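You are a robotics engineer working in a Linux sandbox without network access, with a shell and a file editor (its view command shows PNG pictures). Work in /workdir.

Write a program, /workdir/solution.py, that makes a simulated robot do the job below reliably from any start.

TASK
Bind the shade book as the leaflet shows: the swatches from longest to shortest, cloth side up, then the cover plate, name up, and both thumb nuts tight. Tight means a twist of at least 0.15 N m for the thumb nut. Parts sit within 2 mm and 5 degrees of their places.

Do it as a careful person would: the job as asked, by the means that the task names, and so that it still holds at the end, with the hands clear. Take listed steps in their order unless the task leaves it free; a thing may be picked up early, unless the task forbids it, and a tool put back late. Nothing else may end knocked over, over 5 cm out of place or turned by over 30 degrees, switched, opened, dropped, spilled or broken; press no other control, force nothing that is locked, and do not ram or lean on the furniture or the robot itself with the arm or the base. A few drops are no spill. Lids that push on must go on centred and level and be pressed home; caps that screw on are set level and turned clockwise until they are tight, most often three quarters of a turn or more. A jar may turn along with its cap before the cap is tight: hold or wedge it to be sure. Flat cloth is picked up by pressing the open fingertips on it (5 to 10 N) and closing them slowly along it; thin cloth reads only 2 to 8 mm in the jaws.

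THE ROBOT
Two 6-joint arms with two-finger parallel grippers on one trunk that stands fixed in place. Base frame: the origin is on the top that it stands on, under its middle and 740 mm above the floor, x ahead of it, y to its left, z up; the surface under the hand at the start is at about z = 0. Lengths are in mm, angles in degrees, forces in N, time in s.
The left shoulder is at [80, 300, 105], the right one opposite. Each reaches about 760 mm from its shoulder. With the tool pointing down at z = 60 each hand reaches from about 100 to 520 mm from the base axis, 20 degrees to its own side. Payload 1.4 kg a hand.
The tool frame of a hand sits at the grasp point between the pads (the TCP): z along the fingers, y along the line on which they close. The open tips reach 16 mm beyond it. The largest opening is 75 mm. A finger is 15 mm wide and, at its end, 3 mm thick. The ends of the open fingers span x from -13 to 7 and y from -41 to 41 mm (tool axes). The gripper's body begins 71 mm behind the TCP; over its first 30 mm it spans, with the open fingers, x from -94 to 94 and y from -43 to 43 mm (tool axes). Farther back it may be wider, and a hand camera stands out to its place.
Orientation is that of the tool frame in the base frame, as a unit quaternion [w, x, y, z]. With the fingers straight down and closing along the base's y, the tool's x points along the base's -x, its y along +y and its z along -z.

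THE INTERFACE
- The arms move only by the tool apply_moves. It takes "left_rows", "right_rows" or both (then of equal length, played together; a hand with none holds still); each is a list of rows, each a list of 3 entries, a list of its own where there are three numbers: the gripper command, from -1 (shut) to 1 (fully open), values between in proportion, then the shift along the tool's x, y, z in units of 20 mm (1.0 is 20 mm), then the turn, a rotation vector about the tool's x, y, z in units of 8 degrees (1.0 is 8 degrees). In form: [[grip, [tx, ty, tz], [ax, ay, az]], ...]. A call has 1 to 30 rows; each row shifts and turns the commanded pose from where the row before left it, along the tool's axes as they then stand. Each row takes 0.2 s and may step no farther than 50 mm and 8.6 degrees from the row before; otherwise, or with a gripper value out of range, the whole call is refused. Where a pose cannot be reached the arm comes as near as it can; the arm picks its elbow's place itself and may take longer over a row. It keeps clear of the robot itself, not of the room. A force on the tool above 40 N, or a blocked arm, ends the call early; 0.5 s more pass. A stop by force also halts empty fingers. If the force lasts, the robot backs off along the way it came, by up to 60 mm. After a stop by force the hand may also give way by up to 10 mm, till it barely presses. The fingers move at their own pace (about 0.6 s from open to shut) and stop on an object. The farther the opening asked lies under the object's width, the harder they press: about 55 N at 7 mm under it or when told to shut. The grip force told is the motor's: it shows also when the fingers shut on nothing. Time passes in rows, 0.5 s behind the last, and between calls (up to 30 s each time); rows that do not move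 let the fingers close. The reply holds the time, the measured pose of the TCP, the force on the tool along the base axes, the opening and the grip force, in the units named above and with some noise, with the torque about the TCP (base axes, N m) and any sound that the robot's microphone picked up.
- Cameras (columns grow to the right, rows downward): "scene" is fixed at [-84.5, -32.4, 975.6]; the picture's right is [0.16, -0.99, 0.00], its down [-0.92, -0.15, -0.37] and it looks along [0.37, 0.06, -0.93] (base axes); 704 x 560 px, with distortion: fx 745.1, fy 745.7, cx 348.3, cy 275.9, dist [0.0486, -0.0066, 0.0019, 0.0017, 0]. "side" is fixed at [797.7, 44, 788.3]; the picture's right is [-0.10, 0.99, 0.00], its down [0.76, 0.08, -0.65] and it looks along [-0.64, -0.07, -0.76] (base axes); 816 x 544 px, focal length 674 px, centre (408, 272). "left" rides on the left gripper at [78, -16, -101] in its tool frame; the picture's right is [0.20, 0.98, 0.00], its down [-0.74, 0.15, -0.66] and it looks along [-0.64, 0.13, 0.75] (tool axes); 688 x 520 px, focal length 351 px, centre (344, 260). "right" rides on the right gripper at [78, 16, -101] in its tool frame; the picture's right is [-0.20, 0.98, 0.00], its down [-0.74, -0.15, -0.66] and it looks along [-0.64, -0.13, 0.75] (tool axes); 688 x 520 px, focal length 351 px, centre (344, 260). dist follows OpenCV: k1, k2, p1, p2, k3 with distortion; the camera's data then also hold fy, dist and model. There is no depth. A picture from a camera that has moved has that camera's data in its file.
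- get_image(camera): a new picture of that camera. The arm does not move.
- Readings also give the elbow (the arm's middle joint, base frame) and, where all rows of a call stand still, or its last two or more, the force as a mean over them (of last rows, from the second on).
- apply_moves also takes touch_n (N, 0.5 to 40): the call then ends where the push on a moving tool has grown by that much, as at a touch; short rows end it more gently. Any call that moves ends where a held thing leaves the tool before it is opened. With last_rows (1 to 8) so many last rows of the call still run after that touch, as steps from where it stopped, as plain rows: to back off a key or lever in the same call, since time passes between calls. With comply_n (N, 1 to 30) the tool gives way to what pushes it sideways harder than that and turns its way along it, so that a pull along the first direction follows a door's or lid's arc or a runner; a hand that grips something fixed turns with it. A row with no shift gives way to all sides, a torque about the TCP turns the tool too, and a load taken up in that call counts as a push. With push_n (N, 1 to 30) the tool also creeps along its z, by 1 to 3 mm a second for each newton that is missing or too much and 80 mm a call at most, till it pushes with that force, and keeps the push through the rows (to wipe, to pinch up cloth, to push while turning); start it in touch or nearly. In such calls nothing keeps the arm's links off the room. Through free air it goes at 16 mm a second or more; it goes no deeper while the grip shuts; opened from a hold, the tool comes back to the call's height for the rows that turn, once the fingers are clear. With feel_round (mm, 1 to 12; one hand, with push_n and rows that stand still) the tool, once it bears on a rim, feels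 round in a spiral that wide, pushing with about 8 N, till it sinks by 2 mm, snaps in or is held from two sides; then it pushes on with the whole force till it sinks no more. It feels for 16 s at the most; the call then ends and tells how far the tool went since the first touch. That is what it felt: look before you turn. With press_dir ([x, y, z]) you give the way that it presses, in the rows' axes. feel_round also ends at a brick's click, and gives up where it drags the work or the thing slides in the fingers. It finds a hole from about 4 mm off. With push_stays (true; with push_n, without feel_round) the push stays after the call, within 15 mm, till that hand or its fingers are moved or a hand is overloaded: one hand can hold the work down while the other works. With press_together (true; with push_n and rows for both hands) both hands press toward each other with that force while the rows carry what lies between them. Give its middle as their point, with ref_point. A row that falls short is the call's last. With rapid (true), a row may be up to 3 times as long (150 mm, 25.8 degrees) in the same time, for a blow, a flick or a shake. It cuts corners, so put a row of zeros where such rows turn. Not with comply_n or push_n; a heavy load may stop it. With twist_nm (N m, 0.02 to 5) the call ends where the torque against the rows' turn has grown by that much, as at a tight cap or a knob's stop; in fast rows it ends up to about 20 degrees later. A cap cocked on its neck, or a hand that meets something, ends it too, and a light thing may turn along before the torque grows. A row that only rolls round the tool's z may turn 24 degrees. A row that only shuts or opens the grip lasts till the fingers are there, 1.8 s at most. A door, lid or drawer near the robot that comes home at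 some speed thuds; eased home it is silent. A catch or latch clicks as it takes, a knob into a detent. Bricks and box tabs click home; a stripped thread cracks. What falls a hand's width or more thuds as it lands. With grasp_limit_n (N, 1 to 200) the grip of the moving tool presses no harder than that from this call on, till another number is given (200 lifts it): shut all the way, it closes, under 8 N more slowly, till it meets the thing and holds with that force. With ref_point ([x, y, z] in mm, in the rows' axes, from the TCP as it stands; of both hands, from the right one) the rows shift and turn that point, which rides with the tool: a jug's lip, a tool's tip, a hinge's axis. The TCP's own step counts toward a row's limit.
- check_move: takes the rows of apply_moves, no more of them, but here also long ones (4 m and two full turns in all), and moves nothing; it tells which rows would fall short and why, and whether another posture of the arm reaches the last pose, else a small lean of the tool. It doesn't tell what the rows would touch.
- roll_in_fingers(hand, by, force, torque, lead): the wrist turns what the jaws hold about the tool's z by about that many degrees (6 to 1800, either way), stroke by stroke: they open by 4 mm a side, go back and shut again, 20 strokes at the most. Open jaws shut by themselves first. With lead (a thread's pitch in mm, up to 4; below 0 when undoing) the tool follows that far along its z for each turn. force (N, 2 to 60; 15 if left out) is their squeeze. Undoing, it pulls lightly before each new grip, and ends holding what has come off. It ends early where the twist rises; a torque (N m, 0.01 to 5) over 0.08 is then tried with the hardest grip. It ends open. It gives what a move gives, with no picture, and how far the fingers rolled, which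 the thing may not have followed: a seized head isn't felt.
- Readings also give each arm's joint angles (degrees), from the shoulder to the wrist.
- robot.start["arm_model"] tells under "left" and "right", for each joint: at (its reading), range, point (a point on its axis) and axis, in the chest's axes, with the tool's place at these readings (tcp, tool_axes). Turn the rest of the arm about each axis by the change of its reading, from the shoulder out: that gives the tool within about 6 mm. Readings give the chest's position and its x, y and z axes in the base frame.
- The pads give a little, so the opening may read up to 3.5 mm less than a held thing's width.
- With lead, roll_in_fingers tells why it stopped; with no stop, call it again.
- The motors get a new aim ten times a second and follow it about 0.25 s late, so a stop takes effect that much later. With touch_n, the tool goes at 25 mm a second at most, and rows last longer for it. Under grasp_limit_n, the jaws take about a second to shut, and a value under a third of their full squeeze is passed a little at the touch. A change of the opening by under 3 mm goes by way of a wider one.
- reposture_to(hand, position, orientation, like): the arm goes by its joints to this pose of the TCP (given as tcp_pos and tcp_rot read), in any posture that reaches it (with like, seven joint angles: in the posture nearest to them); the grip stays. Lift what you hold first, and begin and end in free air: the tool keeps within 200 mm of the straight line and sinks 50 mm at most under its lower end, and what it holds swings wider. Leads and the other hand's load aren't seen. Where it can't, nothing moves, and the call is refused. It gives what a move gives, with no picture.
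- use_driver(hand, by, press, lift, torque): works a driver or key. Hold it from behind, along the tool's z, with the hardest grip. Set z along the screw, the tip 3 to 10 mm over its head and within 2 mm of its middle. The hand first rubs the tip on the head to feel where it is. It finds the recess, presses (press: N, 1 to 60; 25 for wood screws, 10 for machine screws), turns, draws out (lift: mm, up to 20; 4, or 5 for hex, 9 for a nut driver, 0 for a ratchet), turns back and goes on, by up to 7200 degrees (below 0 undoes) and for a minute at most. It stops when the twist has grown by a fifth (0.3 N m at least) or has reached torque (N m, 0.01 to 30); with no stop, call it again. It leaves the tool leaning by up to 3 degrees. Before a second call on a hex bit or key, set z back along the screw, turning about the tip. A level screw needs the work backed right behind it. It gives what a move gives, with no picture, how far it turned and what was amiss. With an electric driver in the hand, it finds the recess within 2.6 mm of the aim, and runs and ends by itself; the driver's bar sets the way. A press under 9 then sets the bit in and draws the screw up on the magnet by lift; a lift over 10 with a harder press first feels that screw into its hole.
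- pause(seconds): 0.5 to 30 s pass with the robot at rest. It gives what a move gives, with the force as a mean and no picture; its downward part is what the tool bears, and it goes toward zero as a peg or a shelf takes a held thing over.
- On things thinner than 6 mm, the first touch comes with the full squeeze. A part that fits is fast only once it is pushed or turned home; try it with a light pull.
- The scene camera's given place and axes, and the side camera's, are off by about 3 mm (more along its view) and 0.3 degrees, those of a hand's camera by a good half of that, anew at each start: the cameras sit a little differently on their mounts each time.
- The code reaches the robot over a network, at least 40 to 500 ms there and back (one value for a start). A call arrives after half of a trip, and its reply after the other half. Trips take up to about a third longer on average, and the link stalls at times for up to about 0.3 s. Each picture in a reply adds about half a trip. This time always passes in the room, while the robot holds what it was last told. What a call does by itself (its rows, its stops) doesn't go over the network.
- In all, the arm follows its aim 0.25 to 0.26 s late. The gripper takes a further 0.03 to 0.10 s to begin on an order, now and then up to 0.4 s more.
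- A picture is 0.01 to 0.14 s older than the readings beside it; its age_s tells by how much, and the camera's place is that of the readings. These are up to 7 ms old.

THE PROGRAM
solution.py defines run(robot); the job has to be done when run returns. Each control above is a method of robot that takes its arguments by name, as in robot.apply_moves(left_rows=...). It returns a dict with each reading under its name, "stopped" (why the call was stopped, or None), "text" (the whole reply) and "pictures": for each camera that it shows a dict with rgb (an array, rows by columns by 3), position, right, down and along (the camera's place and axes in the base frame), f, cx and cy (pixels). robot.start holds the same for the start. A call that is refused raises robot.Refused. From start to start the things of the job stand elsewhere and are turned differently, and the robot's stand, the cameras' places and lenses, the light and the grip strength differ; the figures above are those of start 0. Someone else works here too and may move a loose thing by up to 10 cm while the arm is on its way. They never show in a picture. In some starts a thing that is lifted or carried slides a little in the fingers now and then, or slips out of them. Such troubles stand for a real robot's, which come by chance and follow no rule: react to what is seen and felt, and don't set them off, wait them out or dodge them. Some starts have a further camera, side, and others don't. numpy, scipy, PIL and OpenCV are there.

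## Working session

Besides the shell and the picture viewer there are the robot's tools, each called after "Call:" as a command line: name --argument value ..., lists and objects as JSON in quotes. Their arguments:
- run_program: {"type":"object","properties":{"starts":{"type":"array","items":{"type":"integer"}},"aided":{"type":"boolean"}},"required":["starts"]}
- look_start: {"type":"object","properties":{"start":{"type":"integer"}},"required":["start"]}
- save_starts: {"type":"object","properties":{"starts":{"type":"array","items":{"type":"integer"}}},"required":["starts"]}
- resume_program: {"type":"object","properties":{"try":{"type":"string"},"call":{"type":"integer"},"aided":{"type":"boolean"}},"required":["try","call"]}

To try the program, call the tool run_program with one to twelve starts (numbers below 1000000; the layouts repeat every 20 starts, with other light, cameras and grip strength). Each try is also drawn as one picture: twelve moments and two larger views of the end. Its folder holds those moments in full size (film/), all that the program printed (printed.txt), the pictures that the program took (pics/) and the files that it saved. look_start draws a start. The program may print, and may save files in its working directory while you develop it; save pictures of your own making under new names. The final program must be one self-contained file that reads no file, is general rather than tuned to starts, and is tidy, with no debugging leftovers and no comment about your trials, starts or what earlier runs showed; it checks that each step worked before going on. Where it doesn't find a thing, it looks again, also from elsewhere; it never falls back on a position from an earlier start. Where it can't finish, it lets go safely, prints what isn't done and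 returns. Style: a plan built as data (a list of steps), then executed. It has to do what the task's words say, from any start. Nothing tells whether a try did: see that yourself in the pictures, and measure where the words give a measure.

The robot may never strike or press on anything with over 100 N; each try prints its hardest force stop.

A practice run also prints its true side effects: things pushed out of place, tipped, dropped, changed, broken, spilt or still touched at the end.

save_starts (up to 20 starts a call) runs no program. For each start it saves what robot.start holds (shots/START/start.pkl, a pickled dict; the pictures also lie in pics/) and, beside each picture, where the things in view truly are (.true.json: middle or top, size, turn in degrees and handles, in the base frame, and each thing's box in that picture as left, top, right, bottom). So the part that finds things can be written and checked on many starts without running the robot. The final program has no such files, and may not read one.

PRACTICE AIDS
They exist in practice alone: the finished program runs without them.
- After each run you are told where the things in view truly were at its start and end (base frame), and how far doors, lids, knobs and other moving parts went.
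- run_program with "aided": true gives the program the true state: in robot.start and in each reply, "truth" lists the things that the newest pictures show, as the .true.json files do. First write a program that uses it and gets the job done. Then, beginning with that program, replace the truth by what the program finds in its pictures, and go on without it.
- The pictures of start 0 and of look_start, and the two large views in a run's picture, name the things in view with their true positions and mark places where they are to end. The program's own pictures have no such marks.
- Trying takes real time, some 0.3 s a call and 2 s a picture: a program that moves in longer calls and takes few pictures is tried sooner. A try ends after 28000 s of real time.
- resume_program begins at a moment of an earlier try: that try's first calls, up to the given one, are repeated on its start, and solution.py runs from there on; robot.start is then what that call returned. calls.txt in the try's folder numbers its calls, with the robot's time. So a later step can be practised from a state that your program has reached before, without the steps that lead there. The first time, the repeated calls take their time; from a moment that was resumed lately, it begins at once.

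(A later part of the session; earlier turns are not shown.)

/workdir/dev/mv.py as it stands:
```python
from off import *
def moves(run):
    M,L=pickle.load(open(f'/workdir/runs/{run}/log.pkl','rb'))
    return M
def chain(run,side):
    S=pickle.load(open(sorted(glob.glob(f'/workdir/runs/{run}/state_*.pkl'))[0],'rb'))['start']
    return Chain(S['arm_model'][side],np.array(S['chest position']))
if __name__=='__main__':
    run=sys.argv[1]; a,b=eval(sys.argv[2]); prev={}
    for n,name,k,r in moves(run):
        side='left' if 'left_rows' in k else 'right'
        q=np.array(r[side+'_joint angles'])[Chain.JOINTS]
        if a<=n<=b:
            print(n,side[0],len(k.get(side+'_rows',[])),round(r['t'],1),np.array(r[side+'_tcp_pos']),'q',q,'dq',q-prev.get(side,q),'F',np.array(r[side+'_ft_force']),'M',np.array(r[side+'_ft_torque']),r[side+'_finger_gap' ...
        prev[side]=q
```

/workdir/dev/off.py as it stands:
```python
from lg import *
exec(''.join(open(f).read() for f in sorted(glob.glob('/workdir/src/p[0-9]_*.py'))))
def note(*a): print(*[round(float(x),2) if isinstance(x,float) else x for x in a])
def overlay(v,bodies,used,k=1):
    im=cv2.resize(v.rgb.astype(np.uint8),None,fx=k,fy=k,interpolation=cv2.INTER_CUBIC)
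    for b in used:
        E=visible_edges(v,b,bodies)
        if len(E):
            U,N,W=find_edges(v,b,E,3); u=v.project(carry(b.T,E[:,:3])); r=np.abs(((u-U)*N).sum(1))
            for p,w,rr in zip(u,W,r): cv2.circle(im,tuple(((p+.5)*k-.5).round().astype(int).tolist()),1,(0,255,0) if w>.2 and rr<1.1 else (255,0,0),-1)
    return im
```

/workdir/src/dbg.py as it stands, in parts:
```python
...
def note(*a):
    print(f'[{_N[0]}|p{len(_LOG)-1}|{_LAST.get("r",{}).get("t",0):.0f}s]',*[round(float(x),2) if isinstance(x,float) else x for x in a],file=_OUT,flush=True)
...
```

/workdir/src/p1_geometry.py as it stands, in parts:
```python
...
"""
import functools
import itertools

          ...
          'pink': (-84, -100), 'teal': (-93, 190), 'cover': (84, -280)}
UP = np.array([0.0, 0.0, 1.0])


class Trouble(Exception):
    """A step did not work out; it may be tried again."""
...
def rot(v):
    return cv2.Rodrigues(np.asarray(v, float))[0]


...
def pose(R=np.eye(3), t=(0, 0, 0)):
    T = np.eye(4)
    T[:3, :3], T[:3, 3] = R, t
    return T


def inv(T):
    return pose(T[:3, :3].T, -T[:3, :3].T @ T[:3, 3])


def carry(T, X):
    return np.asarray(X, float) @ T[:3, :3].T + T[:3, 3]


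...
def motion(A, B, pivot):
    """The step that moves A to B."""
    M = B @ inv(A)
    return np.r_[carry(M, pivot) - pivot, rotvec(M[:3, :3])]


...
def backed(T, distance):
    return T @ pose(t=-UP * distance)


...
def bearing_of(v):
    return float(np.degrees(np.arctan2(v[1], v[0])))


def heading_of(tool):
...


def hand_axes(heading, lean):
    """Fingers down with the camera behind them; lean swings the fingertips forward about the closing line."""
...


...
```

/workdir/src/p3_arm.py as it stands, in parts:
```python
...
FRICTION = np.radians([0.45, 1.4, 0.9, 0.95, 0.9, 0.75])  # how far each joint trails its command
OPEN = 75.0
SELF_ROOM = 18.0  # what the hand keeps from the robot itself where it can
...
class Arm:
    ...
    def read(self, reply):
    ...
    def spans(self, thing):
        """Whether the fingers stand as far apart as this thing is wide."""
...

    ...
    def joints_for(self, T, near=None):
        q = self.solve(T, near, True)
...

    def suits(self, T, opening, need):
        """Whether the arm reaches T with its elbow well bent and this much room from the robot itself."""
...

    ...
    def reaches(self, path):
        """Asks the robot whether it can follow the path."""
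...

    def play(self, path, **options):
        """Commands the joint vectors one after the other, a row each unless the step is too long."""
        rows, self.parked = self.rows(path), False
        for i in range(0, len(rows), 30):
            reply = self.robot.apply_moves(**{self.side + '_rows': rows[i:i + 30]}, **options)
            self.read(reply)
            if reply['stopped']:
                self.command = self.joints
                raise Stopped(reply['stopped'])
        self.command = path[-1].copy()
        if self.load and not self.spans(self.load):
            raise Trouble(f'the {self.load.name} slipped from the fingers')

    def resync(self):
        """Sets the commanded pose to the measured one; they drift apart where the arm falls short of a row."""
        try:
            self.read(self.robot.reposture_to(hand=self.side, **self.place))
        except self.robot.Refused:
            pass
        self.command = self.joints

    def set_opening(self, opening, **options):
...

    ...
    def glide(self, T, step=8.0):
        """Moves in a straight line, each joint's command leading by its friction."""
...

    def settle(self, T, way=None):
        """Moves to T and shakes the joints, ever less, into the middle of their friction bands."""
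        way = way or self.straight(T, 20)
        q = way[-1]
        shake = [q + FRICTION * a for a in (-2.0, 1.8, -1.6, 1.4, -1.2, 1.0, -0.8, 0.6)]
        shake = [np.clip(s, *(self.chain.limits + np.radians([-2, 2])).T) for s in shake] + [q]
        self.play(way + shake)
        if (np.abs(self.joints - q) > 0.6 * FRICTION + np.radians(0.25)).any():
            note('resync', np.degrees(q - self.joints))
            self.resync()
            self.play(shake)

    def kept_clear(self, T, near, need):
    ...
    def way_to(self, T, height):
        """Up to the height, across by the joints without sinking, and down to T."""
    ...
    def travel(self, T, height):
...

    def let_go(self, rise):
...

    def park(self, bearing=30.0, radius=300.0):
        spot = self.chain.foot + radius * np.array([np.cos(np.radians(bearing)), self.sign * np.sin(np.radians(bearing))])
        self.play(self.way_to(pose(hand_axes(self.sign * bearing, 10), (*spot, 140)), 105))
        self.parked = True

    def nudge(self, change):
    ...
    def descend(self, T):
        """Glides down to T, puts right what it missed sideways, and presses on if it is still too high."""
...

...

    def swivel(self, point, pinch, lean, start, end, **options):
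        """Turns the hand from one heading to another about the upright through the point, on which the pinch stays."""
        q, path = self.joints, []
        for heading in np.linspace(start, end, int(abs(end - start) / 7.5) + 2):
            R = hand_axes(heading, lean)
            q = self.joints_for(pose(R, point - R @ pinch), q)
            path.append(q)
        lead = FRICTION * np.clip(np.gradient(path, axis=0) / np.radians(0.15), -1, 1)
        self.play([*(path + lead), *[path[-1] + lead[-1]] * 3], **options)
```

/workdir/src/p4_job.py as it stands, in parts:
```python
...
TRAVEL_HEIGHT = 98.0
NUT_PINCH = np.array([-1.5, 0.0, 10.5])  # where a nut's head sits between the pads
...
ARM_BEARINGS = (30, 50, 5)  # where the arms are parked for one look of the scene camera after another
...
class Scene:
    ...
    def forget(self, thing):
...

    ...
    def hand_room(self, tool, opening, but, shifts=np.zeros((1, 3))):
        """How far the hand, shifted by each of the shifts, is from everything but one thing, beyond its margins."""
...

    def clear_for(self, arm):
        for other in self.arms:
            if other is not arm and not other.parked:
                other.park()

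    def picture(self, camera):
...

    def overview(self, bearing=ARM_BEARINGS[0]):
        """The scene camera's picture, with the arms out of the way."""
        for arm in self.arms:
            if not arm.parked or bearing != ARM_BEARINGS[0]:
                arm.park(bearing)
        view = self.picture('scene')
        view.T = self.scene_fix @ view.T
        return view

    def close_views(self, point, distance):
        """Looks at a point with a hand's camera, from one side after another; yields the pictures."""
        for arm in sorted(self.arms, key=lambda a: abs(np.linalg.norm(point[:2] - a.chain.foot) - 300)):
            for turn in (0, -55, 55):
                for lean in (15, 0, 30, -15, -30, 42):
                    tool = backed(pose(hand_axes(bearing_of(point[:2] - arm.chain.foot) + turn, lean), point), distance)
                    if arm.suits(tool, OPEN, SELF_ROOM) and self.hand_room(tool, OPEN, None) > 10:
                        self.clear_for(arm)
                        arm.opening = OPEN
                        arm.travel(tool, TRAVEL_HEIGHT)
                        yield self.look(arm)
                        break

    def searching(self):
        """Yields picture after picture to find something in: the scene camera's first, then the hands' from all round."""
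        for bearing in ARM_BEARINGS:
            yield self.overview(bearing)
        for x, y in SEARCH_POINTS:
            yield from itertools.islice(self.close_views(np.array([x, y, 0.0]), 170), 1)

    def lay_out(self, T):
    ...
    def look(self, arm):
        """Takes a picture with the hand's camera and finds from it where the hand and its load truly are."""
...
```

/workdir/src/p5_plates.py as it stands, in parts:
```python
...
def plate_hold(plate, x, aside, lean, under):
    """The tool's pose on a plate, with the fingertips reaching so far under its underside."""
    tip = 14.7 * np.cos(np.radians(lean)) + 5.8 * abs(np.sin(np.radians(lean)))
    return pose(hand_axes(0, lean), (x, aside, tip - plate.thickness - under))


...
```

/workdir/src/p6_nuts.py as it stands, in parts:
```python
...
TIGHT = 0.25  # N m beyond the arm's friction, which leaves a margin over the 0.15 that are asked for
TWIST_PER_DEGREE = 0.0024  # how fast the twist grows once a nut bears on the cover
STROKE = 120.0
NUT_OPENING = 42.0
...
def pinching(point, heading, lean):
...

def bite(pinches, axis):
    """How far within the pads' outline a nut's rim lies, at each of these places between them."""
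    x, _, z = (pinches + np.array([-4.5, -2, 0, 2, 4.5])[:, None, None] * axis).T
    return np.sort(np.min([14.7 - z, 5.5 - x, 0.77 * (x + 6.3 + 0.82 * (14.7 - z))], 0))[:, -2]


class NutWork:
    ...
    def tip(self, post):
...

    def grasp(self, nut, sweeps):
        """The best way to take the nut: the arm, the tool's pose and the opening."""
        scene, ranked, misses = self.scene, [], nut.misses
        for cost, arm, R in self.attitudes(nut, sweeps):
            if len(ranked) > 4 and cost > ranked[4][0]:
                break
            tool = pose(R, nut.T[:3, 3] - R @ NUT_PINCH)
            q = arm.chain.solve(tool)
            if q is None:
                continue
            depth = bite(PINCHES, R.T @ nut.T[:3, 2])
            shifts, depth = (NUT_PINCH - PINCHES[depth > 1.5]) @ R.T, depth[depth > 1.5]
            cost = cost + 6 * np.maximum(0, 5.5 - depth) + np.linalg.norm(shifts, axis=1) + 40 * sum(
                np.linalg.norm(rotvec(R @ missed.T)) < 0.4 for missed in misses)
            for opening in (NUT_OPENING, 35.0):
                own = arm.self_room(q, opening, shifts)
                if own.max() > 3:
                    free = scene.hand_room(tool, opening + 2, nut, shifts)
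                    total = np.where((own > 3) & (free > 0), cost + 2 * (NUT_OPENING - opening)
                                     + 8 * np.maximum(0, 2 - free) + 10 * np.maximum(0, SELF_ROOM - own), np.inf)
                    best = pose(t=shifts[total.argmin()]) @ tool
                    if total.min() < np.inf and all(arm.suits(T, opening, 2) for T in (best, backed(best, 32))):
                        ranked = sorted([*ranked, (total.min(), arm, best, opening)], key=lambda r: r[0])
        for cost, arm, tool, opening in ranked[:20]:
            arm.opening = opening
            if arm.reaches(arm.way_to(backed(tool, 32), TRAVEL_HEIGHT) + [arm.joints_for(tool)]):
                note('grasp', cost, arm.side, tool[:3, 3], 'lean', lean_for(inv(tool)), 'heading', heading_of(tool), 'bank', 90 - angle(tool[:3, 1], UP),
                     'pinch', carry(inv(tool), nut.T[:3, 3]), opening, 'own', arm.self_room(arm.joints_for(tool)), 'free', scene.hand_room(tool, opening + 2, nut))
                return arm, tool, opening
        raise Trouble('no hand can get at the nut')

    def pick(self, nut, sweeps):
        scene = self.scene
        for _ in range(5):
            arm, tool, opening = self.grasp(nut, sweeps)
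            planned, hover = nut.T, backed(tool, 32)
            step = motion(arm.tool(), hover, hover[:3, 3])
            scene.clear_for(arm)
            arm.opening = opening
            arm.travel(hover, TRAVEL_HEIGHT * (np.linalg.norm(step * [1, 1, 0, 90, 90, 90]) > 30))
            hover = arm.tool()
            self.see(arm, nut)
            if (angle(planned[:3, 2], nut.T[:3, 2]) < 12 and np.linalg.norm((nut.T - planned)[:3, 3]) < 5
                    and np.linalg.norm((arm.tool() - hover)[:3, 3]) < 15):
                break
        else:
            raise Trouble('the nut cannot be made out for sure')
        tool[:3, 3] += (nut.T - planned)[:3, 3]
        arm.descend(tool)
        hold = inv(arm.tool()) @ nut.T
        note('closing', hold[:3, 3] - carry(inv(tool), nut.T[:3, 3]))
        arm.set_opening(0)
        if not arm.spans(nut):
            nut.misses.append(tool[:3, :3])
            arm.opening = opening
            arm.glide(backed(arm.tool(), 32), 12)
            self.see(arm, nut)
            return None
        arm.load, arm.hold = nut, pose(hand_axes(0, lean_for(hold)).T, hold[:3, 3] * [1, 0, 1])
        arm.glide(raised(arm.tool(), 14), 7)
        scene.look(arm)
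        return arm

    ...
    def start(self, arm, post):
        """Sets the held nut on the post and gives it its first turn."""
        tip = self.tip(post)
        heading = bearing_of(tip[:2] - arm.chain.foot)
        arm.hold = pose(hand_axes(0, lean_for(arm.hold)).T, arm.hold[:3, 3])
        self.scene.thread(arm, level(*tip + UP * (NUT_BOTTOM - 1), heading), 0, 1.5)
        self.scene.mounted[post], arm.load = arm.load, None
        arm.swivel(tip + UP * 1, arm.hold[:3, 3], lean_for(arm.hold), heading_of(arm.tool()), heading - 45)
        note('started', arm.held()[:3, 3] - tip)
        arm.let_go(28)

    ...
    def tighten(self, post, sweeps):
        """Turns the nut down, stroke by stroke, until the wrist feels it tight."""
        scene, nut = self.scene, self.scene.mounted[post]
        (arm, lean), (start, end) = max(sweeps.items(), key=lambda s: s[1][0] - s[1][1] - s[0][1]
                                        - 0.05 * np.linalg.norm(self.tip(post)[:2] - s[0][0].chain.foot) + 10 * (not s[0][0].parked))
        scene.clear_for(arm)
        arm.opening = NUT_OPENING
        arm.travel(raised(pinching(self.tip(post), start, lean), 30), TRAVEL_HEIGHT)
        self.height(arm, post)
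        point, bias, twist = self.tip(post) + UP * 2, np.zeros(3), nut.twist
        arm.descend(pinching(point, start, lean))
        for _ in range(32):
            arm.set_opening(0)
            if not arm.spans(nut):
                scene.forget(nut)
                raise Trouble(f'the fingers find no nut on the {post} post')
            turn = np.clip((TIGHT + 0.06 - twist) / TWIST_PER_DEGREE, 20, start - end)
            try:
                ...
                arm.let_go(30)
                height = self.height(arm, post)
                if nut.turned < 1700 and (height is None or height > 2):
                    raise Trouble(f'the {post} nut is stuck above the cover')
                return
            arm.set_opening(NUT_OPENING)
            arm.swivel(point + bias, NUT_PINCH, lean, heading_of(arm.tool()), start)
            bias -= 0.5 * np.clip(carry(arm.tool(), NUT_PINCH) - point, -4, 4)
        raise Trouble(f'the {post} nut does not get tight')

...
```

```bash
cd /workdir; grep -H real runs/01*/out.txt | cut -c1-120; ls -la --time-style=full-iso runs/016_start44 | head -30; ls -ld --time-style=full-iso runs/*; cat dev/mc1.txt | grep grasp | awk '{print}' | cut -c1-110 | sort -t' ' -k7 -n | tail -3; cat dev/w8.py
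```

```text
runs/010_start21/out.txt:[85|p18|162s] real 231.7 cpu 10.8
runs/010_start22/out.txt:[181|p42|353s] real 474.13 cpu 31.33
runs/010_start24/out.txt:[74|p16|134s] real 186.71 cpu 11.35
runs/011_start21/out.txt:[215|p51|402s] real 466.93 cpu 44.82
runs/011_start22/out.txt:[111|p24|211s] real 297.3 cpu 33.36
runs/011_start23/out.txt:[234|p57|499s] real 676.24 cpu 59.9
runs/011_start24/out.txt:[229|p53|439s] real 541.8 cpu 54.09
runs/012_start21/out.txt:[348|p29|670s] real 395.36 cpu 10.1
runs/013_start41/out.txt:[600|p128|1319s] real 2677.45 cpu 72.52
runs/013_start42/out.txt:[341|p66|747s] real 1419.67 cpu 64.06
runs/013_start44/out.txt:[232|p53|493s] real 848.22 cpu 79.73
runs/013_start47/out.txt:[203|p53|484s] real 811.49 cpu 75.43
runs/014_start13/out.txt:[0|p-1|0s] real 295.89 cpu 27.06
runs/014_start24/out.txt:[0|p-1|0s] real 405.12 cpu 26.06
runs/014_start4/out.txt:[0|p-1|0s] real 449.74 cpu 25.68
runs/014_start44/out.txt:[0|p-1|0s] real 558.01 cpu 26.08
runs/015_start13/out.txt:[1|p-1|2s] real 246.5 cpu 18.86
runs/015_start24/out.txt:[1|p-1|1s] real 341.17 cpu 18.71
runs/015_start4/out.txt:[1|p-1|1s] real 394.58 cpu 20.03
runs/015_start44/out.txt:[1|p-1|2s] real 480.95 cpu 18.65
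runs/016_start44/out.txt:[590|p78|1487s] real 1669.09 cpu 154.46
total 2792
drwxr-xr-x  4 agent agent    4096 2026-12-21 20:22:44.019366712 +0000 .
drwxr-xr-x 34 agent agent    4096 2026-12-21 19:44:43.171231131 +0000 ..
-rw-r--r--  1 agent agent   13916 1970-01-01 00:00:00.000000000 +0000 calls.txt
drwxr-xr-x  2 agent agent    4096 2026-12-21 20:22:43.827366700 +0000 film
-rw-r--r--  1 agent agent 1381173 1970-01-01 00:00:00.000000000 +0000 film.png
-rw-r--r--  1 agent agent  985493 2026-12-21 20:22:06.319364471 +0000 log.pkl
-rw-r--r--  1 agent agent   20498 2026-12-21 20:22:06.305981975 +0000 out.txt
drwxr-xr-x  2 agent agent    4096 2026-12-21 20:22:02.111089182 +0000 pics
-rw-r--r--  1 agent agent     704 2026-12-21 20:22:06.305108563 +0000 printed.txt
-rw-r--r--  1 agent agent   92121 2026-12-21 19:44:43.181036102 +0000 solution.py
-rw-r--r--  1 agent agent   19368 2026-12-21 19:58:00.739278541 +0000 state_262.pkl
-rw-r--r--  1 agent agent   19434 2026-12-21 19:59:56.569415995 +0000 state_286.pkl
-rw-r--r--  1 agent agent   19478 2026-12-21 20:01:30.599534241 +0000 state_307.pkl
-rw-r--r--  1 agent agent   19522 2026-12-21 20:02:59.702271354 +0000 state_327.pkl
-rw-r--r--  1 agent agent   19566 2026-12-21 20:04:40.704932339 +0000 state_348.pkl
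-rw-r--r--  1 agent agent   19566 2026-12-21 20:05:30.979396174 +0000 state_362.pkl
-rw-r--r--  1 agent agent   19610 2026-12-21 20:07:06.088588322 +0000 state_383.pkl
-rw-r--r--  1 agent agent   19581 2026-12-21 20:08:29.295188947 +0000 state_403.pkl
-rw-r--r--  1 agent agent   19876 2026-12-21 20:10:03.962233990 +0000 state_424.pkl
-rw-r--r--  1 agent agent   19876 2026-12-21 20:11:33.744505474 +0000 state_441.pkl
-rw-r--r--  1 agent agent   19876 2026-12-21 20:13:01.023151879 +0000 state_458.pkl
-rw-r--r--  1 agent agent   19876 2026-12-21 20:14:30.731337389 +0000 state_475.pkl
-rw-r--r--  1 agent agent   19876 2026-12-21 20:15:56.183342469 +0000 state_492.pkl
-rw-r--r--  1 agent agent   19876 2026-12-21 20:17:16.629259888 +0000 state_509.pkl
-rw-r--r--  1 agent agent   19876 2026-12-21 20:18:31.531351703 +0000 state_526.pkl
-rw-r--r--  1 agent agent   19654 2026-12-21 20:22:06.305981975 +0000 state_590.pkl
drwxr-xr-x 3 agent agent 4096 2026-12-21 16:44:09.279521876 +0000 runs/002_start7
drwxr-xr-x 2 agent agent 4096 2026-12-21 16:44:09.455521887 +0000 runs/003_start1
drwxr-xr-x 2 agent agent 4096 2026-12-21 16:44:09.583521894 +0000 runs/004_start0
drwxr-xr-x 2 agent agent 4096 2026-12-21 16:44:09.651521898 +0000 runs/004_start4
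drwxr-xr-x 2 agent agent 4096 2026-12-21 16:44:15.039522218 +0000 runs/005_start4
drwxr-xr-x 2 agent agent 4096 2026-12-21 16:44:18.699522436 +0000 runs/006_start4
drwxr-xr-x 2 agent agent 4096 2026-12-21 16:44:18.691522436 +0000 runs/007_start4
drwxr-xr-x 4 agent agent 4096 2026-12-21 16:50:43.119545287 +0000 runs/008_start0
drwxr-xr-x 4 agent agent 4096 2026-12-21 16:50:43.047545283 +0000 runs/008_start19
drwxr-xr-x 4 agent agent 4096 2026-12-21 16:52:24.911551338 +0000 runs/008_start4
drwxr-xr-x 4 agent agent 4096 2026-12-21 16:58:34.363573299 +0000 runs/009_start4
drwxr-xr-x 4 agent agent 4096 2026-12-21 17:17:17.015640033 +0000 runs/010_start21
drwxr-xr-x 4 agent agent 4096 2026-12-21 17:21:28.791654999 +0000 runs/010_start22
drwxr-xr-x 4 agent agent 4096 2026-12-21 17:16:20.903636698 +0000 runs/010_start24
drwxr-xr-x 4 agent agent 4096 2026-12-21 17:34:29.199701389 +0000 runs/011_start21
drwxr-xr-x 4 agent agent 4096 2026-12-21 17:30:41.783687871 +0000 runs/011_start22
drwxr-xr-x 4 agent agent 4096 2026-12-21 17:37:53.743713548 +0000 runs/011_start23
drwxr-xr-x 4 agent agent 4096 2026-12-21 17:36:41.635709261 +0000 runs/011_start24
drwxr-xr-x 4 agent agent 4096 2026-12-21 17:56:51.911781204 +0000 runs/012_start21
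drwxr-xr-x 4 agent agent 4096 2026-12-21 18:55:18.387989639 +0000 runs/013_start41
drwxr-xr-x 4 agent agent 4096 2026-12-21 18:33:58.755913574 +0000 runs/013_start42
drwxr-xr-x 4 agent agent 4096 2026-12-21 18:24:13.367878777 +0000 runs/013_start44
drwxr-xr-x 4 agent agent 4096 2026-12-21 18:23:43.323876991 +0000 runs/013_start47
drwxr-xr-x 4 agent agent 4096 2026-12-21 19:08:52.231103273 +0000 runs/014_start13
drwxr-xr-x 4 agent agent 4096 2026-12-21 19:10:41.499109768 +0000 runs/014_start24
drwxr-xr-x 4 agent agent 4096 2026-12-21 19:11:34.487112918 +0000 runs/014_start4
drwxr-xr-x 4 agent agent 4096 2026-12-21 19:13:23.475119396 +0000 runs/014_start44
drwxr-xr-x 4 agent agent 4096 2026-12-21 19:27:18.315169022 +0000 runs/015_start13
drwxr-xr-x 4 agent agent 4096 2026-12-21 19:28:57.631174925 +0000 runs/015_start24
drwxr-xr-x 4 agent agent 4096 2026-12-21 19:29:49.247177994 +0000 runs/015_start4
drwxr-xr-x 4 agent agent 4096 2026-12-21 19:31:15.755183136 +0000 runs/015_start44
drwxr-xr-x 4 agent agent 4096 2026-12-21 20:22:44.019366712 +0000 runs/016_start44
(437, -67, np.int64(180), 304) 16 grasp 332.69 right [437.   -73.96  28.97] lean 38.0 heading 90.0 bank 0.0 pi
(486, -57, np.int64(180), 180) 16 grasp 336.97 right [483.25 -57.    28.2 ] lean 15.0 heading -0.0 bank 0.0 pi
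(143, -295, np.int64(180), 290) 5 grasp 411.1 right [ 145.86 -297.86   19.01] lean -22.0 heading -45.0 bank 0.
from w7 import *
import off
L=load('013_start44'); j=job_at(L[43]); sc=j.scene
rng=np.random.default_rng(int(sys.argv[1])); sw=j.nuts.sweeps('far')
a=np.linspace(0,2*np.pi,24,endpoint=False)
hull=np.array([(r*np.cos(t),r*np.sin(t),z) for r,z0,z1 in Nut.PARTS for z in (z0,z1) for t in a])
def drop(x,y,tilt,turn):
    n=Nut(); n.T=pose(rot(UP*np.radians(turn))@rot([0,np.radians(tilt),0]),(x,y,floor_under(np.array([x,y,0]),sc.known)+Nut.rest(tilt)))
    return n if room(carry(n.T,hull),sc.known+[sc.fixtures,sc.leaflet]).min()>-0.6 else None
cases=[(137,-314,0,0),(151,-304,0,0),(146,-322,0,0),(132,-217,0,0),(102,-375,0,0),(251,-382,180,0),(261,-356,90,90),(261,-360,90,-90),(261,-363,90,0),(164,-6,90,0),(164,-6,90,90),(167,-200,180,0),(167,-200,0,0),(175,-200,90,0)] if sys.argv[1]=='0' else []
k=0
while k<int(sys.argv[2]):
    c=cases[k] if k<len(cases) else (round(rng.uniform(110,520)),round(rng.uniform(-450,120)),rng.choice([0,90,180]),round(rng.uniform(0,360)))
    n=drop(*c)
    if n is None and k>=len(cases): continue
    k+=1
    if n is None: print(c,'collides'); continue
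    t=time.time(); print(c,round(n.T[2,3]),end=' ')
    try:
        arm,tool,op=j.nuts.grasp(n,sw); hold=inv(tool)@n.T; arm.hold=pose(hand_axes(0,lean_for(hold)).T,hold[:3,3]*[1,0,1]); arm.load=n; arm.gap=23; t1=time.time()
        b=j.nuts.berth(arm); print('        berth',b[:3,3],round(lean_for(inv(b))),round(heading_of(b)),'tilt',round(tilt_of(b@arm.hold)),f'{t1-t:.0f}s {time.time()-t1:.0f}s')
    except Trouble as e: print('FAIL',e,f'{time.time()-t:.0f}s')
    for a_ in sc.arms: a_.load=None
```

```bash
cd /workdir; grep -E "stroke|on post|started" runs/013_start42/out.txt | cut -c1-200; cd dev; python3 mv.py 016_start44 "(252,260)" | cut -c1-220;  python3 mv.py 016_start44 "(268,283)" | cut -c1-220
```

```text
[205|p47|352s] started [ 0.12 -0.56  3.03]
[212|p48|367s] on post 0.89 [0.13 0.16 4.58] 0.16
[215|p48|375s] stroke 120.16 0.0 [ 0.   -0.22  0.11] 22.4 [-0.18  0.11 -2.1 ] [0. 0. 0.] [-0.28  1.15 -0.89  0.95 -1.21 -0.77]
[219|p48|388s] stroke 240.53 -0.01 [-0.05 -0.16  0.08] 23.1 [-0.47 -2.36 -2.2 ] [ 0.23 -1.85  1.12] [-0.38  1.39 -1.66  1.66 -0.89 -0.57]
[223|p48|401s] stroke 360.94 0.0 [-0.03 -0.31  0.08] 23.8 [-0.02 -2.6  -1.61] [ 0.03 -3.6   1.73] [-0.38  0.87 -0.73  0.92 -1.28 -0.57]
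[227|p48|414s] stroke 480.99 -0.06 [ 0.11 -0.03  0.02] 22.5 [-0.14 -1.   -0.29] [-0.27 -3.89  1.69] [-0.25  1.45 -1.49  1.3  -1.28 -0.74]
[231|p48|426s] stroke 601.22 0.03 [-0.04 -0.36  0.11] 23.4 [-0.08 -1.69 -1.4 ] [-0.75 -3.97  2.2 ] [-0.23  1.1  -1.22  1.28 -1.27 -0.62]
[235|p48|438s] stroke 718.23 -0.05 [-0.03 -0.33  0.03] 23.4 [-0.03 -0.99 -1.  ] [-0.61 -4.12  2.67] [-0.33  1.01 -1.13  1.12 -1.51 -0.51]
[239|p48|450s] stroke 838.55 0.04 [-0.03 -0.34  0.12] 22.1 [ 0.33  0.16 -0.1 ] [-0.42 -4.27  2.48] [-0.13  0.96 -0.88  0.77 -1.57 -0.41]
[243|p48|462s] stroke 951.47 0.01 [-0.04 -0.34  0.09] 23.4 [ 0.82 -2.16 -2.11] [-1.34 -4.28  3.45] [-0.28  0.76 -1.04  1.38 -1.17 -0.33]
[247|p48|474s] stroke 1071.68 0.01 [-0.01 -0.17  0.1 ] 23.1 [ 0.26  0.31 -0.88] [-1.1  -4.04  3.69] [-0.02  1.26 -1.7   1.59 -1.37 -0.4 ]
[251|p48|486s] stroke 1192.05 0.0 [-0.06 -0.17  0.09] 22.4 [ 0.34 -1.12 -1.59] [-1.51 -4.42  4.4 ] [-0.08  1.24 -1.92  2.03 -1.17 -0.27]
[255|p48|498s] stroke 1312.44 -0.02 [-0.03 -0.31  0.07] 23.6 [ 0.32 -0.57 -0.61] [-1.58 -4.66  4.66] [-0.17  0.84 -1.19  1.29 -1.37 -0.25]
[259|p48|510s] stroke 1433.07 0.0 [-0.03 -0.32  0.09] 23.4 [ 0.73 -0.45 -1.7 ] [-1.61 -4.8   5.28] [-0.06  0.95 -1.74  1.73 -1.47 -0.04]
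[263|p48|522s] stroke 1553.53 0.01 [ 0.14 -0.33  0.1 ] 22.5 [ 0.53 -0.06 -1.6 ] [-1.47 -5.1   5.84] [-0.05  0.99 -1.83  1.87 -1.46 -0.13]
[267|p48|534s] stroke 1674.01 0.01 [ 0.02 -0.34  0.1 ] 23.3 [ 1.02 -0.95 -1.01] [-1.87 -5.19  6.36] [-0.13  0.55 -1.28  1.56 -1.56 -0.21]
[271|p48|547s] stroke 1794.54 0.0 [ 0.   -0.34  0.09] 23.6 [ 1.13 -0.61 -1.3 ] [-2.45 -5.21  6.77] [-0.01  0.98 -1.97  2.21 -1.26 -0.09]
[275|p48|559s] stroke 1914.79 -0.02 [ 0.14 -0.17  0.07] 22.5 [ 0.92 -0.06 -0.7 ] [-2.43 -5.54  6.98] [ 0.01  0.7  -1.55  1.77 -1.46 -0.27]
[279|p48|571s] stroke 2035.06 -0.01 [-0.04 -0.12  0.08] 23.2 [ 0.86 -0.72 -0.89] [-2.89 -5.68  7.25] [ 0.03  1.06 -2.14  2.4  -1.25 -0.25]
[283|p48|583s] stroke 2153.67 0.27 [ 0.15 -0.18  0.36] 23.7 [ 1.02 -0.24 -1.01] [-2.7  -5.42  7.61] [ 0.11  0.67 -1.73  2.19 -1.56 -1.87]
[286|p49|586s] on post 0.74 [ 0.66 -0.22  1.18] 0.26
252 r 6 520.3 [440.4 -18.5  67.9] q [ 36.4  45.2  53.5  72.8  76.6 -60.6] dq [-0.1 -0.8  7.8 -6.6 -0.1  0.1] F [6.  4.9 2.9] M [-0.1   0.02 -0.04] 42.6 
253 r 1 522.0 [441.8 -17.   69.4] q [ 36.4  44.6  54.3  71.8  76.5 -60.6] dq [ 0.  -0.6  0.8 -1.  -0.1  0. ] F [7.1 6.1 3.3] M [-0.18  0.32 -0.01] 22.5 
254 r 21 527.5 [436.6 -13.3  68. ] q [ 37.3  44.9  54.1  72.1 102.7  58.8] dq [  0.9   0.3  -0.2   0.3  26.2 119.4] F [-6.  -5.5 -0.7] M [ 0.16 -0.13  0.08] 22.5 
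255 r 1 529.2 [437.  -13.6  68.3] q [ 37.2  44.8  54.1  72.  102.6  58.8] dq [-0.1 -0.1  0.  -0.1 -0.1  0. ] F [ 0.4 -0.7  0.3] M [0.02 0.02 0.  ] 42.5 
256 r 21 534.3 [437.8 -15.   70.3] q [ 36.7  44.4  54.5  72.1  76.2 -60.5] dq [  -0.5   -0.4    0.4    0.1  -26.4 -119.3] F [-6.9 -4.  -2.6] M [ 0.   -0.03 -0.06] 42.5 
257 r 1 535.5 [439.9 -14.6  70.4] q [ 36.7  44.5  54.4  71.7  76.2 -60.7] dq [ 0.   0.1 -0.1 -0.4  0.  -0.2] F [-8.4 -3.7  0.4] M [-0.04 -0.18 -0.09] 23.3 
258 r 21 537.2 [439.7 -14.1  71.4] q [ 36.7  43.   56.9  67.9  78.  -49.6] dq [ 0.  -1.5  2.5 -3.8  1.8 11.1] F [-1.8 -1.3  0.7] M [-0.14  0.42 -0.04] 23.3 stopped in row 5 (right hand): the torque grew by the amount ask
259 r 1 538.4 [439.3 -13.8  71.4] q [ 36.8  43.   56.8  68.3  77.6 -52.2] dq [ 0.1  0.  -0.1  0.4 -0.4 -2.6] F [-1.9 -0.4 -0.3] M [ 0.    0.   -0.08] 43.3 
260 r 4 540.1 [438.7 -15.7 101.1] q [ 36.8  44.8  46.8  77.6  77.5 -55.2] dq [  0.    1.8 -10.    9.3  -0.1  -3. ] F [-6.3 -4.6 -3.5] M [-0.03 -0.05 -0.06] 43.3 
268 r 6 563.0 [439.5 -18.7  68.2] q [ 36.4  44.7  54.3  72.4  76.6 -60.6] dq [ 0.  -1.4  9.6 -7.6  0.   0.1] F [6.3 4.2 1.9] M [-0.04  0.06  0.  ] 42.6 
269 r 1 564.2 [440.4 -18.3  69. ] q [ 36.4  44.3  54.9  71.7  76.6 -60.6] dq [ 0.  -0.4  0.6 -0.7  0.   0. ] F [6.8 4.7 1.5] M [-0.05  0.14  0.03] 22.7 
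270 r 8 566.6 [438.1 -18.9  69.1] q [ 36.5  42.   59.2  65.1  80.9 -35.5] dq [ 0.1 -2.3  4.3 -6.6  4.3 25.1] F [6.8 4.7 2.7] M [-0.02 -0.02  0.07] 22.7 
271 r 1 567.9 [441.  -18.7  68.8] q [ 36.5  41.9  59.4  64.3  81.5 -35.2] dq [ 0.  -0.1  0.2 -0.8  0.6  0.3] F [5.9 3.4 1.3] M [-0.02  0.05  0.05] 41.6 
272 r 8 570.3 [438.8 -18.8  70.5] q [ 36.3  44.2  54.8  72.1  76.3 -60.7] dq [ -0.2   2.3  -4.6   7.8  -5.2 -25.5] F [-6.9 -3.9 -1.8] M [ 0.02 -0.06 -0.06] 41.6 
273 r 1 572.0 [439.8 -18.8  70.7] q [ 36.3  44.2  54.6  72.1  76.4 -60.7] dq [ 0.   0.  -0.2  0.   0.1  0. ] F [-5.8 -4.5  0.7] M [-0.03 -0.08 -0.05] 23.8 
274 r 21 577.1 [433.7 -12.6  70.7] q [ 37.3  44.2  54.7  72.  102.1  58.5] dq [  1.    0.    0.1  -0.1  25.7 119.2] F [-5.2 -4.8  0.4] M [0.15 0.15 0.08] 23.8 
275 r 1 578.7 [434.3 -12.9  71.3] q [ 37.2  44.2  54.7  72.  102.   58.5] dq [-0.1  0.   0.   0.  -0.1  0. ] F [-1.   0.6  0. ] M [-0.01  0.01 -0.04] 41.7 
276 r 20 583.6 [438.6 -13.1  73. ] q [ 36.9  44.9  52.9  73.   76.3 -60.4] dq [  -0.3    0.7   -1.8    1.   -25.7 -118.9] F [-4.9 -0.9 -0.6] M [-0.01 -0.06 -0.06] 41.7 
277 r 1 585.4 [439.6 -13.1  73.1] q [ 36.9  44.9  52.9  72.8  76.3 -60.6] dq [ 0.   0.   0.  -0.2  0.  -0.2] F [-4.5 -2.9  0.9] M [ 0.   -0.14 -0.05] 22.5 
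278 r 21 592.1 [439.4 -15.5  72.6] q [ 37.2  44.8  53.2  72.6 103.5  58.3] dq [  0.3  -0.1   0.3  -0.2  27.2 118.9] F [-4.1 -5.   0.4] M [ 0.03 -0.02  0.05] 22.0 
279 r 1 593.7 [439.5 -15.9  73.3] q [ 37.1  44.7  53.2  72.6 103.6  58.3] dq [-0.1 -0.1  0.   0.   0.1  0. ] F [1.7 1.2 0.6] M [-0.03 -0.01 -0.01] 42.2 
280 r 20 598.6 [439.5 -15.1  71.9] q [ 36.7  44.7  53.6  72.5  76.4 -60.6] dq [  -0.4    0.     0.4   -0.1  -27.2 -118.9] F [-5.9 -2.5 -1.2] M [-0.02 -0.05 -0.06] 42.2 
281 r 1 599.8 [439.7 -15.3  71.9] q [ 36.6  44.8  53.3  72.8  76.4 -60.8] dq [-0.1  0.1 -0.3  0.3  0.  -0.2] F [-7.5 -4.1 -0.5] M [-0.02 -0.08 -0.06] 23.1 
282 r 21 601.5 [439.5 -15.1  73.2] q [ 36.7  43.   56.3  69.3  77.4 -53.6] dq [ 0.1 -1.8  3.  -3.5  1.   7.2] F [-4.8 -3.6  0.2] M [-0.08  0.28 -0.05] 23.0 stopped in row 4 (right hand): the torque grew by the amount ask
283 r 1 602.7 [438.1 -16.2  75.3] q [ 36.7  43.1  55.7  70.4  77.2 -55.2] dq [ 0.   0.1 -0.6  1.1 -0.2 -1.6] F [-5.7 -3.2 -0.8] M [ 0.04 -0.01 -0.07] 43.0 
```

```bash
cd /workdir/src; mkdir -p old/v16; cp p*.py dbg.py old/v16/; python3 - <<'E'
import re
def sub(f,a,b,n=1):
    s=open(f).read(); assert s.count(a)>=1,(f,a); assert n!=1 or s.count(a)==1,(f,a,s.count(a)); open(f,'w').write(s.replace(a,b))
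# --- arm
sub('p3_arm.py','''        self.command = path[-1].copy()
        if self.load and''','''        self.command = path[-1].copy()
        self.keep_in_step(2 * FRICTION + np.radians(2.5))
        if self.load and''')
sub('p3_arm.py','''    def resync(self):
        """Sets the commanded pose to the measured one; they drift apart where the arm falls short of a row."""
        try:
            self.read(self.robot.reposture_to(hand=self.side, **self.place))
        except self.robot.Refused:
            pass
        self.command = self.joints
''','''    def keep_in_step(self, slack):
        """Tells whether the joints are where they were sent; if the arm fell short, the command starts afresh from there."""
        if (np.abs(self.joints - self.command) < slack).all():
            return True
        note('resync', self.side, np.degrees(self.command - self.joints))
        with contextlib.suppress(self.robot.Refused):
            self.read(self.robot.reposture_to(hand=self.side, **self.place))
        self.command = self.joints
        return False
''')
sub('p3_arm.py','''        self.play(way + shake)
        if (np.abs(self.joints - q) > 0.6 * FRICTION + np.radians(0.25)).any():
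            note('resync', np.degrees(q - self.joints))
            self.resync()
            self.play(shake)
''','''        for path in (way + shake, shake):
            self.play(path)
            if self.keep_in_step(0.6 * FRICTION + np.radians(0.25)) and self.command is not self.joints:
                return
''')
sub('p3_arm.py','''        self.play(self.way_to(pose(hand_axes(self.sign * bearing, 10), (*spot, 140)), 105))
''','''        self.play(self.way_to(pose(hand_axes(self.sign * bearing, 10), (*spot, 140)), 105))
        self.keep_in_step(FRICTION + np.radians(0.6))
''')
sub('p3_arm.py','''    def swivel(self, point, pinch, lean, start, end, **options):
        """Turns the hand from one heading to another about the upright through the point, on which the pinch stays."""
''','''    def swivel(self, point, pinch, lean, start, end, opening, **options):
        """Sets the opening, then turns the hand from one heading to another about the upright through the point.

        The pinch stays on the point. The joints take up their friction first, so that the turn itself is a clean one.
        """
''')
sub('p3_arm.py','''        self.play([*(path + lead), *[path[-1] + lead[-1]] * 3], **options)
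''','''        self.opening, path = opening, list(path + lead)
        self.play([self.command, path[0]])
        self.play(path[1:] + path[-1:] * 3, **options)
''')
sub('p1_geometry.py','import functools\n','import contextlib\nimport functools\n')
# --- scene
sub('p4_job.py','''        for arm in sorted(self.arms, key=lambda a: abs(np.linalg.norm(point[:2] - a.chain.foot) - 300)):
            for turn in (0, -55, 55):
                for lean in (15, 0, 30, -15, -30, 42):
                    tool = backed(pose(hand_axes(bearing_of(point[:2] - arm.chain.foot) + turn, lean), point), distance)
                    if arm.suits(tool, OPEN, SELF_ROOM) and self.hand_room(tool, OPEN, None) > 10:
                        self.clear_for(arm)
                        arm.opening = OPEN
                        arm.travel(tool, TRAVEL_HEIGHT)
                        yield self.look(arm)
                        break
''','''        for arm in sorted(self.arms, key=lambda a: np.linalg.norm(point[:2] - a.chain.foot)):
            for turn in (0, -55, 55):
                for back, lean in itertools.product((distance, 70), (15, 0, 30, -15, -30, 42)):
                    tool = backed(pose(hand_axes(bearing_of(point[:2] - arm.chain.foot) + turn, lean), point), back)
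                    if arm.suits(tool, OPEN, SELF_ROOM) and self.hand_room(tool, OPEN, None) > 10:
                        self.clear_for(arm)
                        arm.opening = OPEN
                        arm.travel(tool, TRAVEL_HEIGHT)
                        yield self.look(arm)
                        break
''')
sub('p4_job.py','''            yield self.overview(bearing)
        for x, y''','''            yield self.overview(bearing)
        if 'side' in self.robot.start['pictures']:
            yield self.picture('side')
        for x, y''')
sub('p4_job.py','''            if other is not arm and not other.parked:
                other.park()''','''            if other is not arm and other.parked != ARM_BEARINGS[0]:
                other.park(ARM_BEARINGS[0])''')
sub('p4_job.py','''            if not arm.parked or bearing != ARM_BEARINGS[0]:
                arm.park(bearing)''','''            if arm.parked != bearing:
                arm.park(bearing)''')
sub('p3_arm.py','''        self.parked = True
''','''        self.parked = bearing
''')
# --- plates
sub('p5_plates.py','''        arm.set_opening(0)
        if not arm.spans(plate):
''','''        if carry(inv(arm.hold), [0, 0, FINGER_END])[2] < 0.5:
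            arm.set_opening(0)
        if arm.opening or not arm.spans(plate):
''')
sub('p5_plates.py','tip = 14.7 * np.cos','tip = FINGER_END * np.cos')
sub('p1_geometry.py','UP = np.array([0.0, 0.0, 1.0])\n','FINGER_END = 14.7\nUP = np.array([0.0, 0.0, 1.0])\n')
# --- nuts
sub('p6_nuts.py','''                if own.max() > 3:
                    free = scene.hand_room(tool, opening + 2, nut, shifts)
                    total = np.where((own > 3) & (free > 0), cost + 2 * (NUT_OPENING - opening)
                                     + 8 * np.maximum(0, 2 - free) + 10 * np.maximum(0, SELF_ROOM - own), np.inf)
                    best = pose(t=shifts[total.argmin()]) @ tool
                    if total.min() < np.inf and all(arm.suits(T, opening, 2) for T in (best, backed(best, 32))):
                        ranked = sorted([*ranked, (total.min(), arm, best, opening)], key=lambda r: r[0])
        for cost, arm, tool, opening in ranked[:20]:
            arm.opening = opening
            if arm.reaches(arm.way_to(backed(tool, 32), TRAVEL_HEIGHT) + [arm.joints_for(tool)]):
                note(''','''                if own.max() > -4:
                    free, aside = scene.hand_room(tool, opening + 2, nut, np.vstack([shifts, shifts + 3 * UP])).reshape(2, -1)
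                    total = np.where((own > -4) & (free > 0), cost + 2 * (NUT_OPENING - opening) + 5 * np.maximum(0, 2 - free)
                                     + 5 * np.maximum(0, 5 - aside) + 10 * np.maximum(0, SELF_ROOM - own), np.inf)
                    best = pose(t=shifts[total.argmin()]) @ tool
                    hover = self.hover(arm, nut, best, opening) if total.min() < np.inf and arm.suits(best, opening, -6) else None
                    if hover is not None:
                        ranked = sorted([*ranked, (total.min(), arm, best, hover, opening)], key=lambda r: r[0])
        for cost, arm, tool, hover, opening in ranked[:30]:
            arm.opening = opening
            with contextlib.suppress(Trouble):
                if not arm.reaches(arm.way_to(hover, TRAVEL_HEIGHT) + [arm.joints_for(tool)]):
                    continue
                note(''')
sub('p6_nuts.py','''scene.hand_room(tool, opening + 2, nut))
                return arm, tool, opening''','''scene.hand_room(tool, opening + 2, nut), 'hover', (inv(tool) @ hover)[:3, 3])
                return arm, tool, hover, opening''')
sub('p6_nuts.py','''    def grasp(self, nut, sweeps):
        """The best way to take the nut: the arm, the tool's pose and the opening."""''','''    def hover(self, arm, nut, tool, opening):
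        """The pose from which the hand comes down to the nut most freely, or None."""
        options = []
        for slant in (0, 15, -15, 30, -30, 45, -45, 60, -60):
            way = rot(tool[:3, 1] * np.radians(slant)) @ -tool[:3, 2]
            if way[2] > 0.65:
                free = self.scene.hand_room(tool, opening + 2, nut, np.outer((6, 12, 20), way)).min()
                options.append((min(free, 6) - 0.01 * abs(slant), pose(t=32 * way) @ tool))
        options = [T for free, T in sorted(options, key=lambda o: -o[0]) if free > 0]
        return next((T for need in (SELF_ROOM, 5) for T in options if arm.suits(T, opening, need)), None)

    def grasp(self, nut, sweeps):
        """The best way to take the nut: the arm, the tool's pose, the pose to come from, and the opening."""''')
sub('p6_nuts.py','''            arm, tool, opening = self.grasp(nut, sweeps)
            planned, hover = nut.T, backed(tool, 32)
            step = motion(arm.tool(), hover, hover[:3, 3])
''','''            arm, tool, hover, opening = self.grasp(nut, sweeps)
            planned, step = nut.T, motion(arm.tool(), hover, hover[:3, 3])
''')
sub('p6_nuts.py','''        arm.set_opening(0)
        if not arm.spans(nut):
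            nut.misses.append(tool[:3, :3])
            arm.opening = opening
            arm.glide(backed(arm.tool(), 32), 12)
''','''        if bite(hold[None, :3, 3], hold[:3, 2])[0] > 0.5:
            arm.set_opening(0)
        if arm.opening or not arm.spans(nut):
            nut.misses.append(tool[:3, :3])
            arm.opening = opening
            arm.glide(hover, 12)
''')
sub('p6_nuts.py','heading_of(arm.tool()), heading - 45)','heading_of(arm.tool()), heading - 45, 0)')
s=open('p6_nuts.py').read()
a=s.index("        point, bias, twist = self.tip(post)"); b=s.index("        raise Trouble(f'the {post} nut does not get tight')")
s=s[:a]+'''        point, bias = self.tip(post) + UP * 2, np.zeros(3)
        arm.descend(pinching(point, start, lean))
        for _ in range(32):
            before, turn = nut.twist, np.clip((TIGHT + 0.05 - nut.twist) / TWIST_PER_DEGREE, 20, start - end)
            try:
                arm.swivel(point + bias * [0.5, 0.5, 1], NUT_PINCH, lean, start, start - turn, 0, twist_nm=JAMMED)
                nut.twist = arm.torque[2] - np.median(nut.torques)
                nut.torques.append(arm.torque[2])
            except Stopped as stop:
                if 'torque' not in str(stop):
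                    raise
                nut.twist = JAMMED
            if not arm.spans(nut):
                scene.forget(nut)
                raise Trouble(f'the fingers find no nut on the {post} post')
            nut.turned += start - heading_of(arm.tool())
            note('stroke', nut.turned, nut.twist, arm.torque, arm.gap, carry(arm.tool(), NUT_PINCH) - point, bias, np.degrees(arm.command - arm.joints))
            if nut.twist > TIGHT and before > TIGHT / 2:
                arm.let_go(30)
                height = self.height(arm, post)
                if nut.turned < 1700 and (height is None or height > 2):
                    raise Trouble(f'the {post} nut is stuck above the cover')
                return
            arm.swivel(point + bias, NUT_PINCH, lean, heading_of(arm.tool()), start, NUT_OPENING)
            bias -= 0.5 * np.clip(carry(arm.tool(), NUT_PINCH) - point, -4, 4)
'''+s[b:]
s=s.replace("TWIST_PER_DEGREE = 0.0024","JAMMED = 0.7  # N m at which a stroke is broken off\nTWIST_PER_DEGREE = 0.0024")
s=s.replace("np.min([14.7 - z, 5.5 - x, 0.77 * (x + 6.3 + 0.82 * (14.7 - z))], 0)","np.min([FINGER_END - z, 5.5 - x, 0.77 * (x + 6.3 + 0.82 * (FINGER_END - z))], 0)")
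open('p6_nuts.py','w').write(s)
E
grep -n "parked" p*.py; cat ../dev/w7.py | head -30
```

```text
p3_arm.py:65:        self.parked = self.located = False
p3_arm.py:136:        rows, self.parked = self.rows(path), False
p3_arm.py:236:        self.parked = bearing
p4_job.py:9:ARM_BEARINGS = (30, 50, 5)  # where the arms are parked for one look of the scene camera after another
p4_job.py:62:            if other is not arm and other.parked != ARM_BEARINGS[0]:
p4_job.py:71:            if arm.parked != bearing:
p6_nuts.py:274:                                        - 0.05 * np.linalg.norm(self.tip(post)[:2] - s[0][0].chain.foot) + 10 * (not s[0][0].parked))
p7_plan.py:33:                    if not arm.parked:
from v2 import *
def checkpoint(*a): pass
class R:
    Refused=KeyError
    def check_move(s,**k): return {'text':'ok'}
def job_at(l,layout=4):
    r=R(); r.start=pickle.load(open(f'../shots/{layout}/start.pkl','rb')); j=Job(r); sc=j.scene
    Ts=dict(l['bodies']); sc.lay_out(Ts['board']); sc.back.T=sc.posts.T=Ts['back']
    for n,p in sc.plates.items(): p.T=Ts[n]; sc.stack.append(p)
    sc.known=[sc.board,sc.back,sc.posts,*sc.plates.values()]; return j
if __name__=='__main__':
  ims=[]
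  for run,idx in eval(sys.argv[1]):
    L=load(run)
    for i in idx:
        l=L[i]
        if l.get('load'): continue
        j=job_at(l); v=View(pic(l)); v.T=l['T']
        if l['cam']!='scene': v.cover_gripper(l['tool'],l['gap'])
        tr=[(np.round(t['centre']),round(t['tilt'])) for t in (l['truth'] or []) if 'nut' in t['name']] if not isinstance(l['truth'],dict) else [(np.round(t['centre']),round(t['tilt'])) for t in l['truth']['things'] if 'nut' in t['name']]
        print(run,i,l['cam'],'truth',tr)
        for ray,p,size in j.nuts.rays(v):
            n=Nut(); t=time.time(); s=fit_nut(v,n,ray,j.scene.others(n)) if l['cam']!='scene' else 0
            print('    ',p,round(size),'->',round(s,2),n.T[:3,3],round(tilt_of(n.T)),f'{time.time()-t:.1f}s')
```

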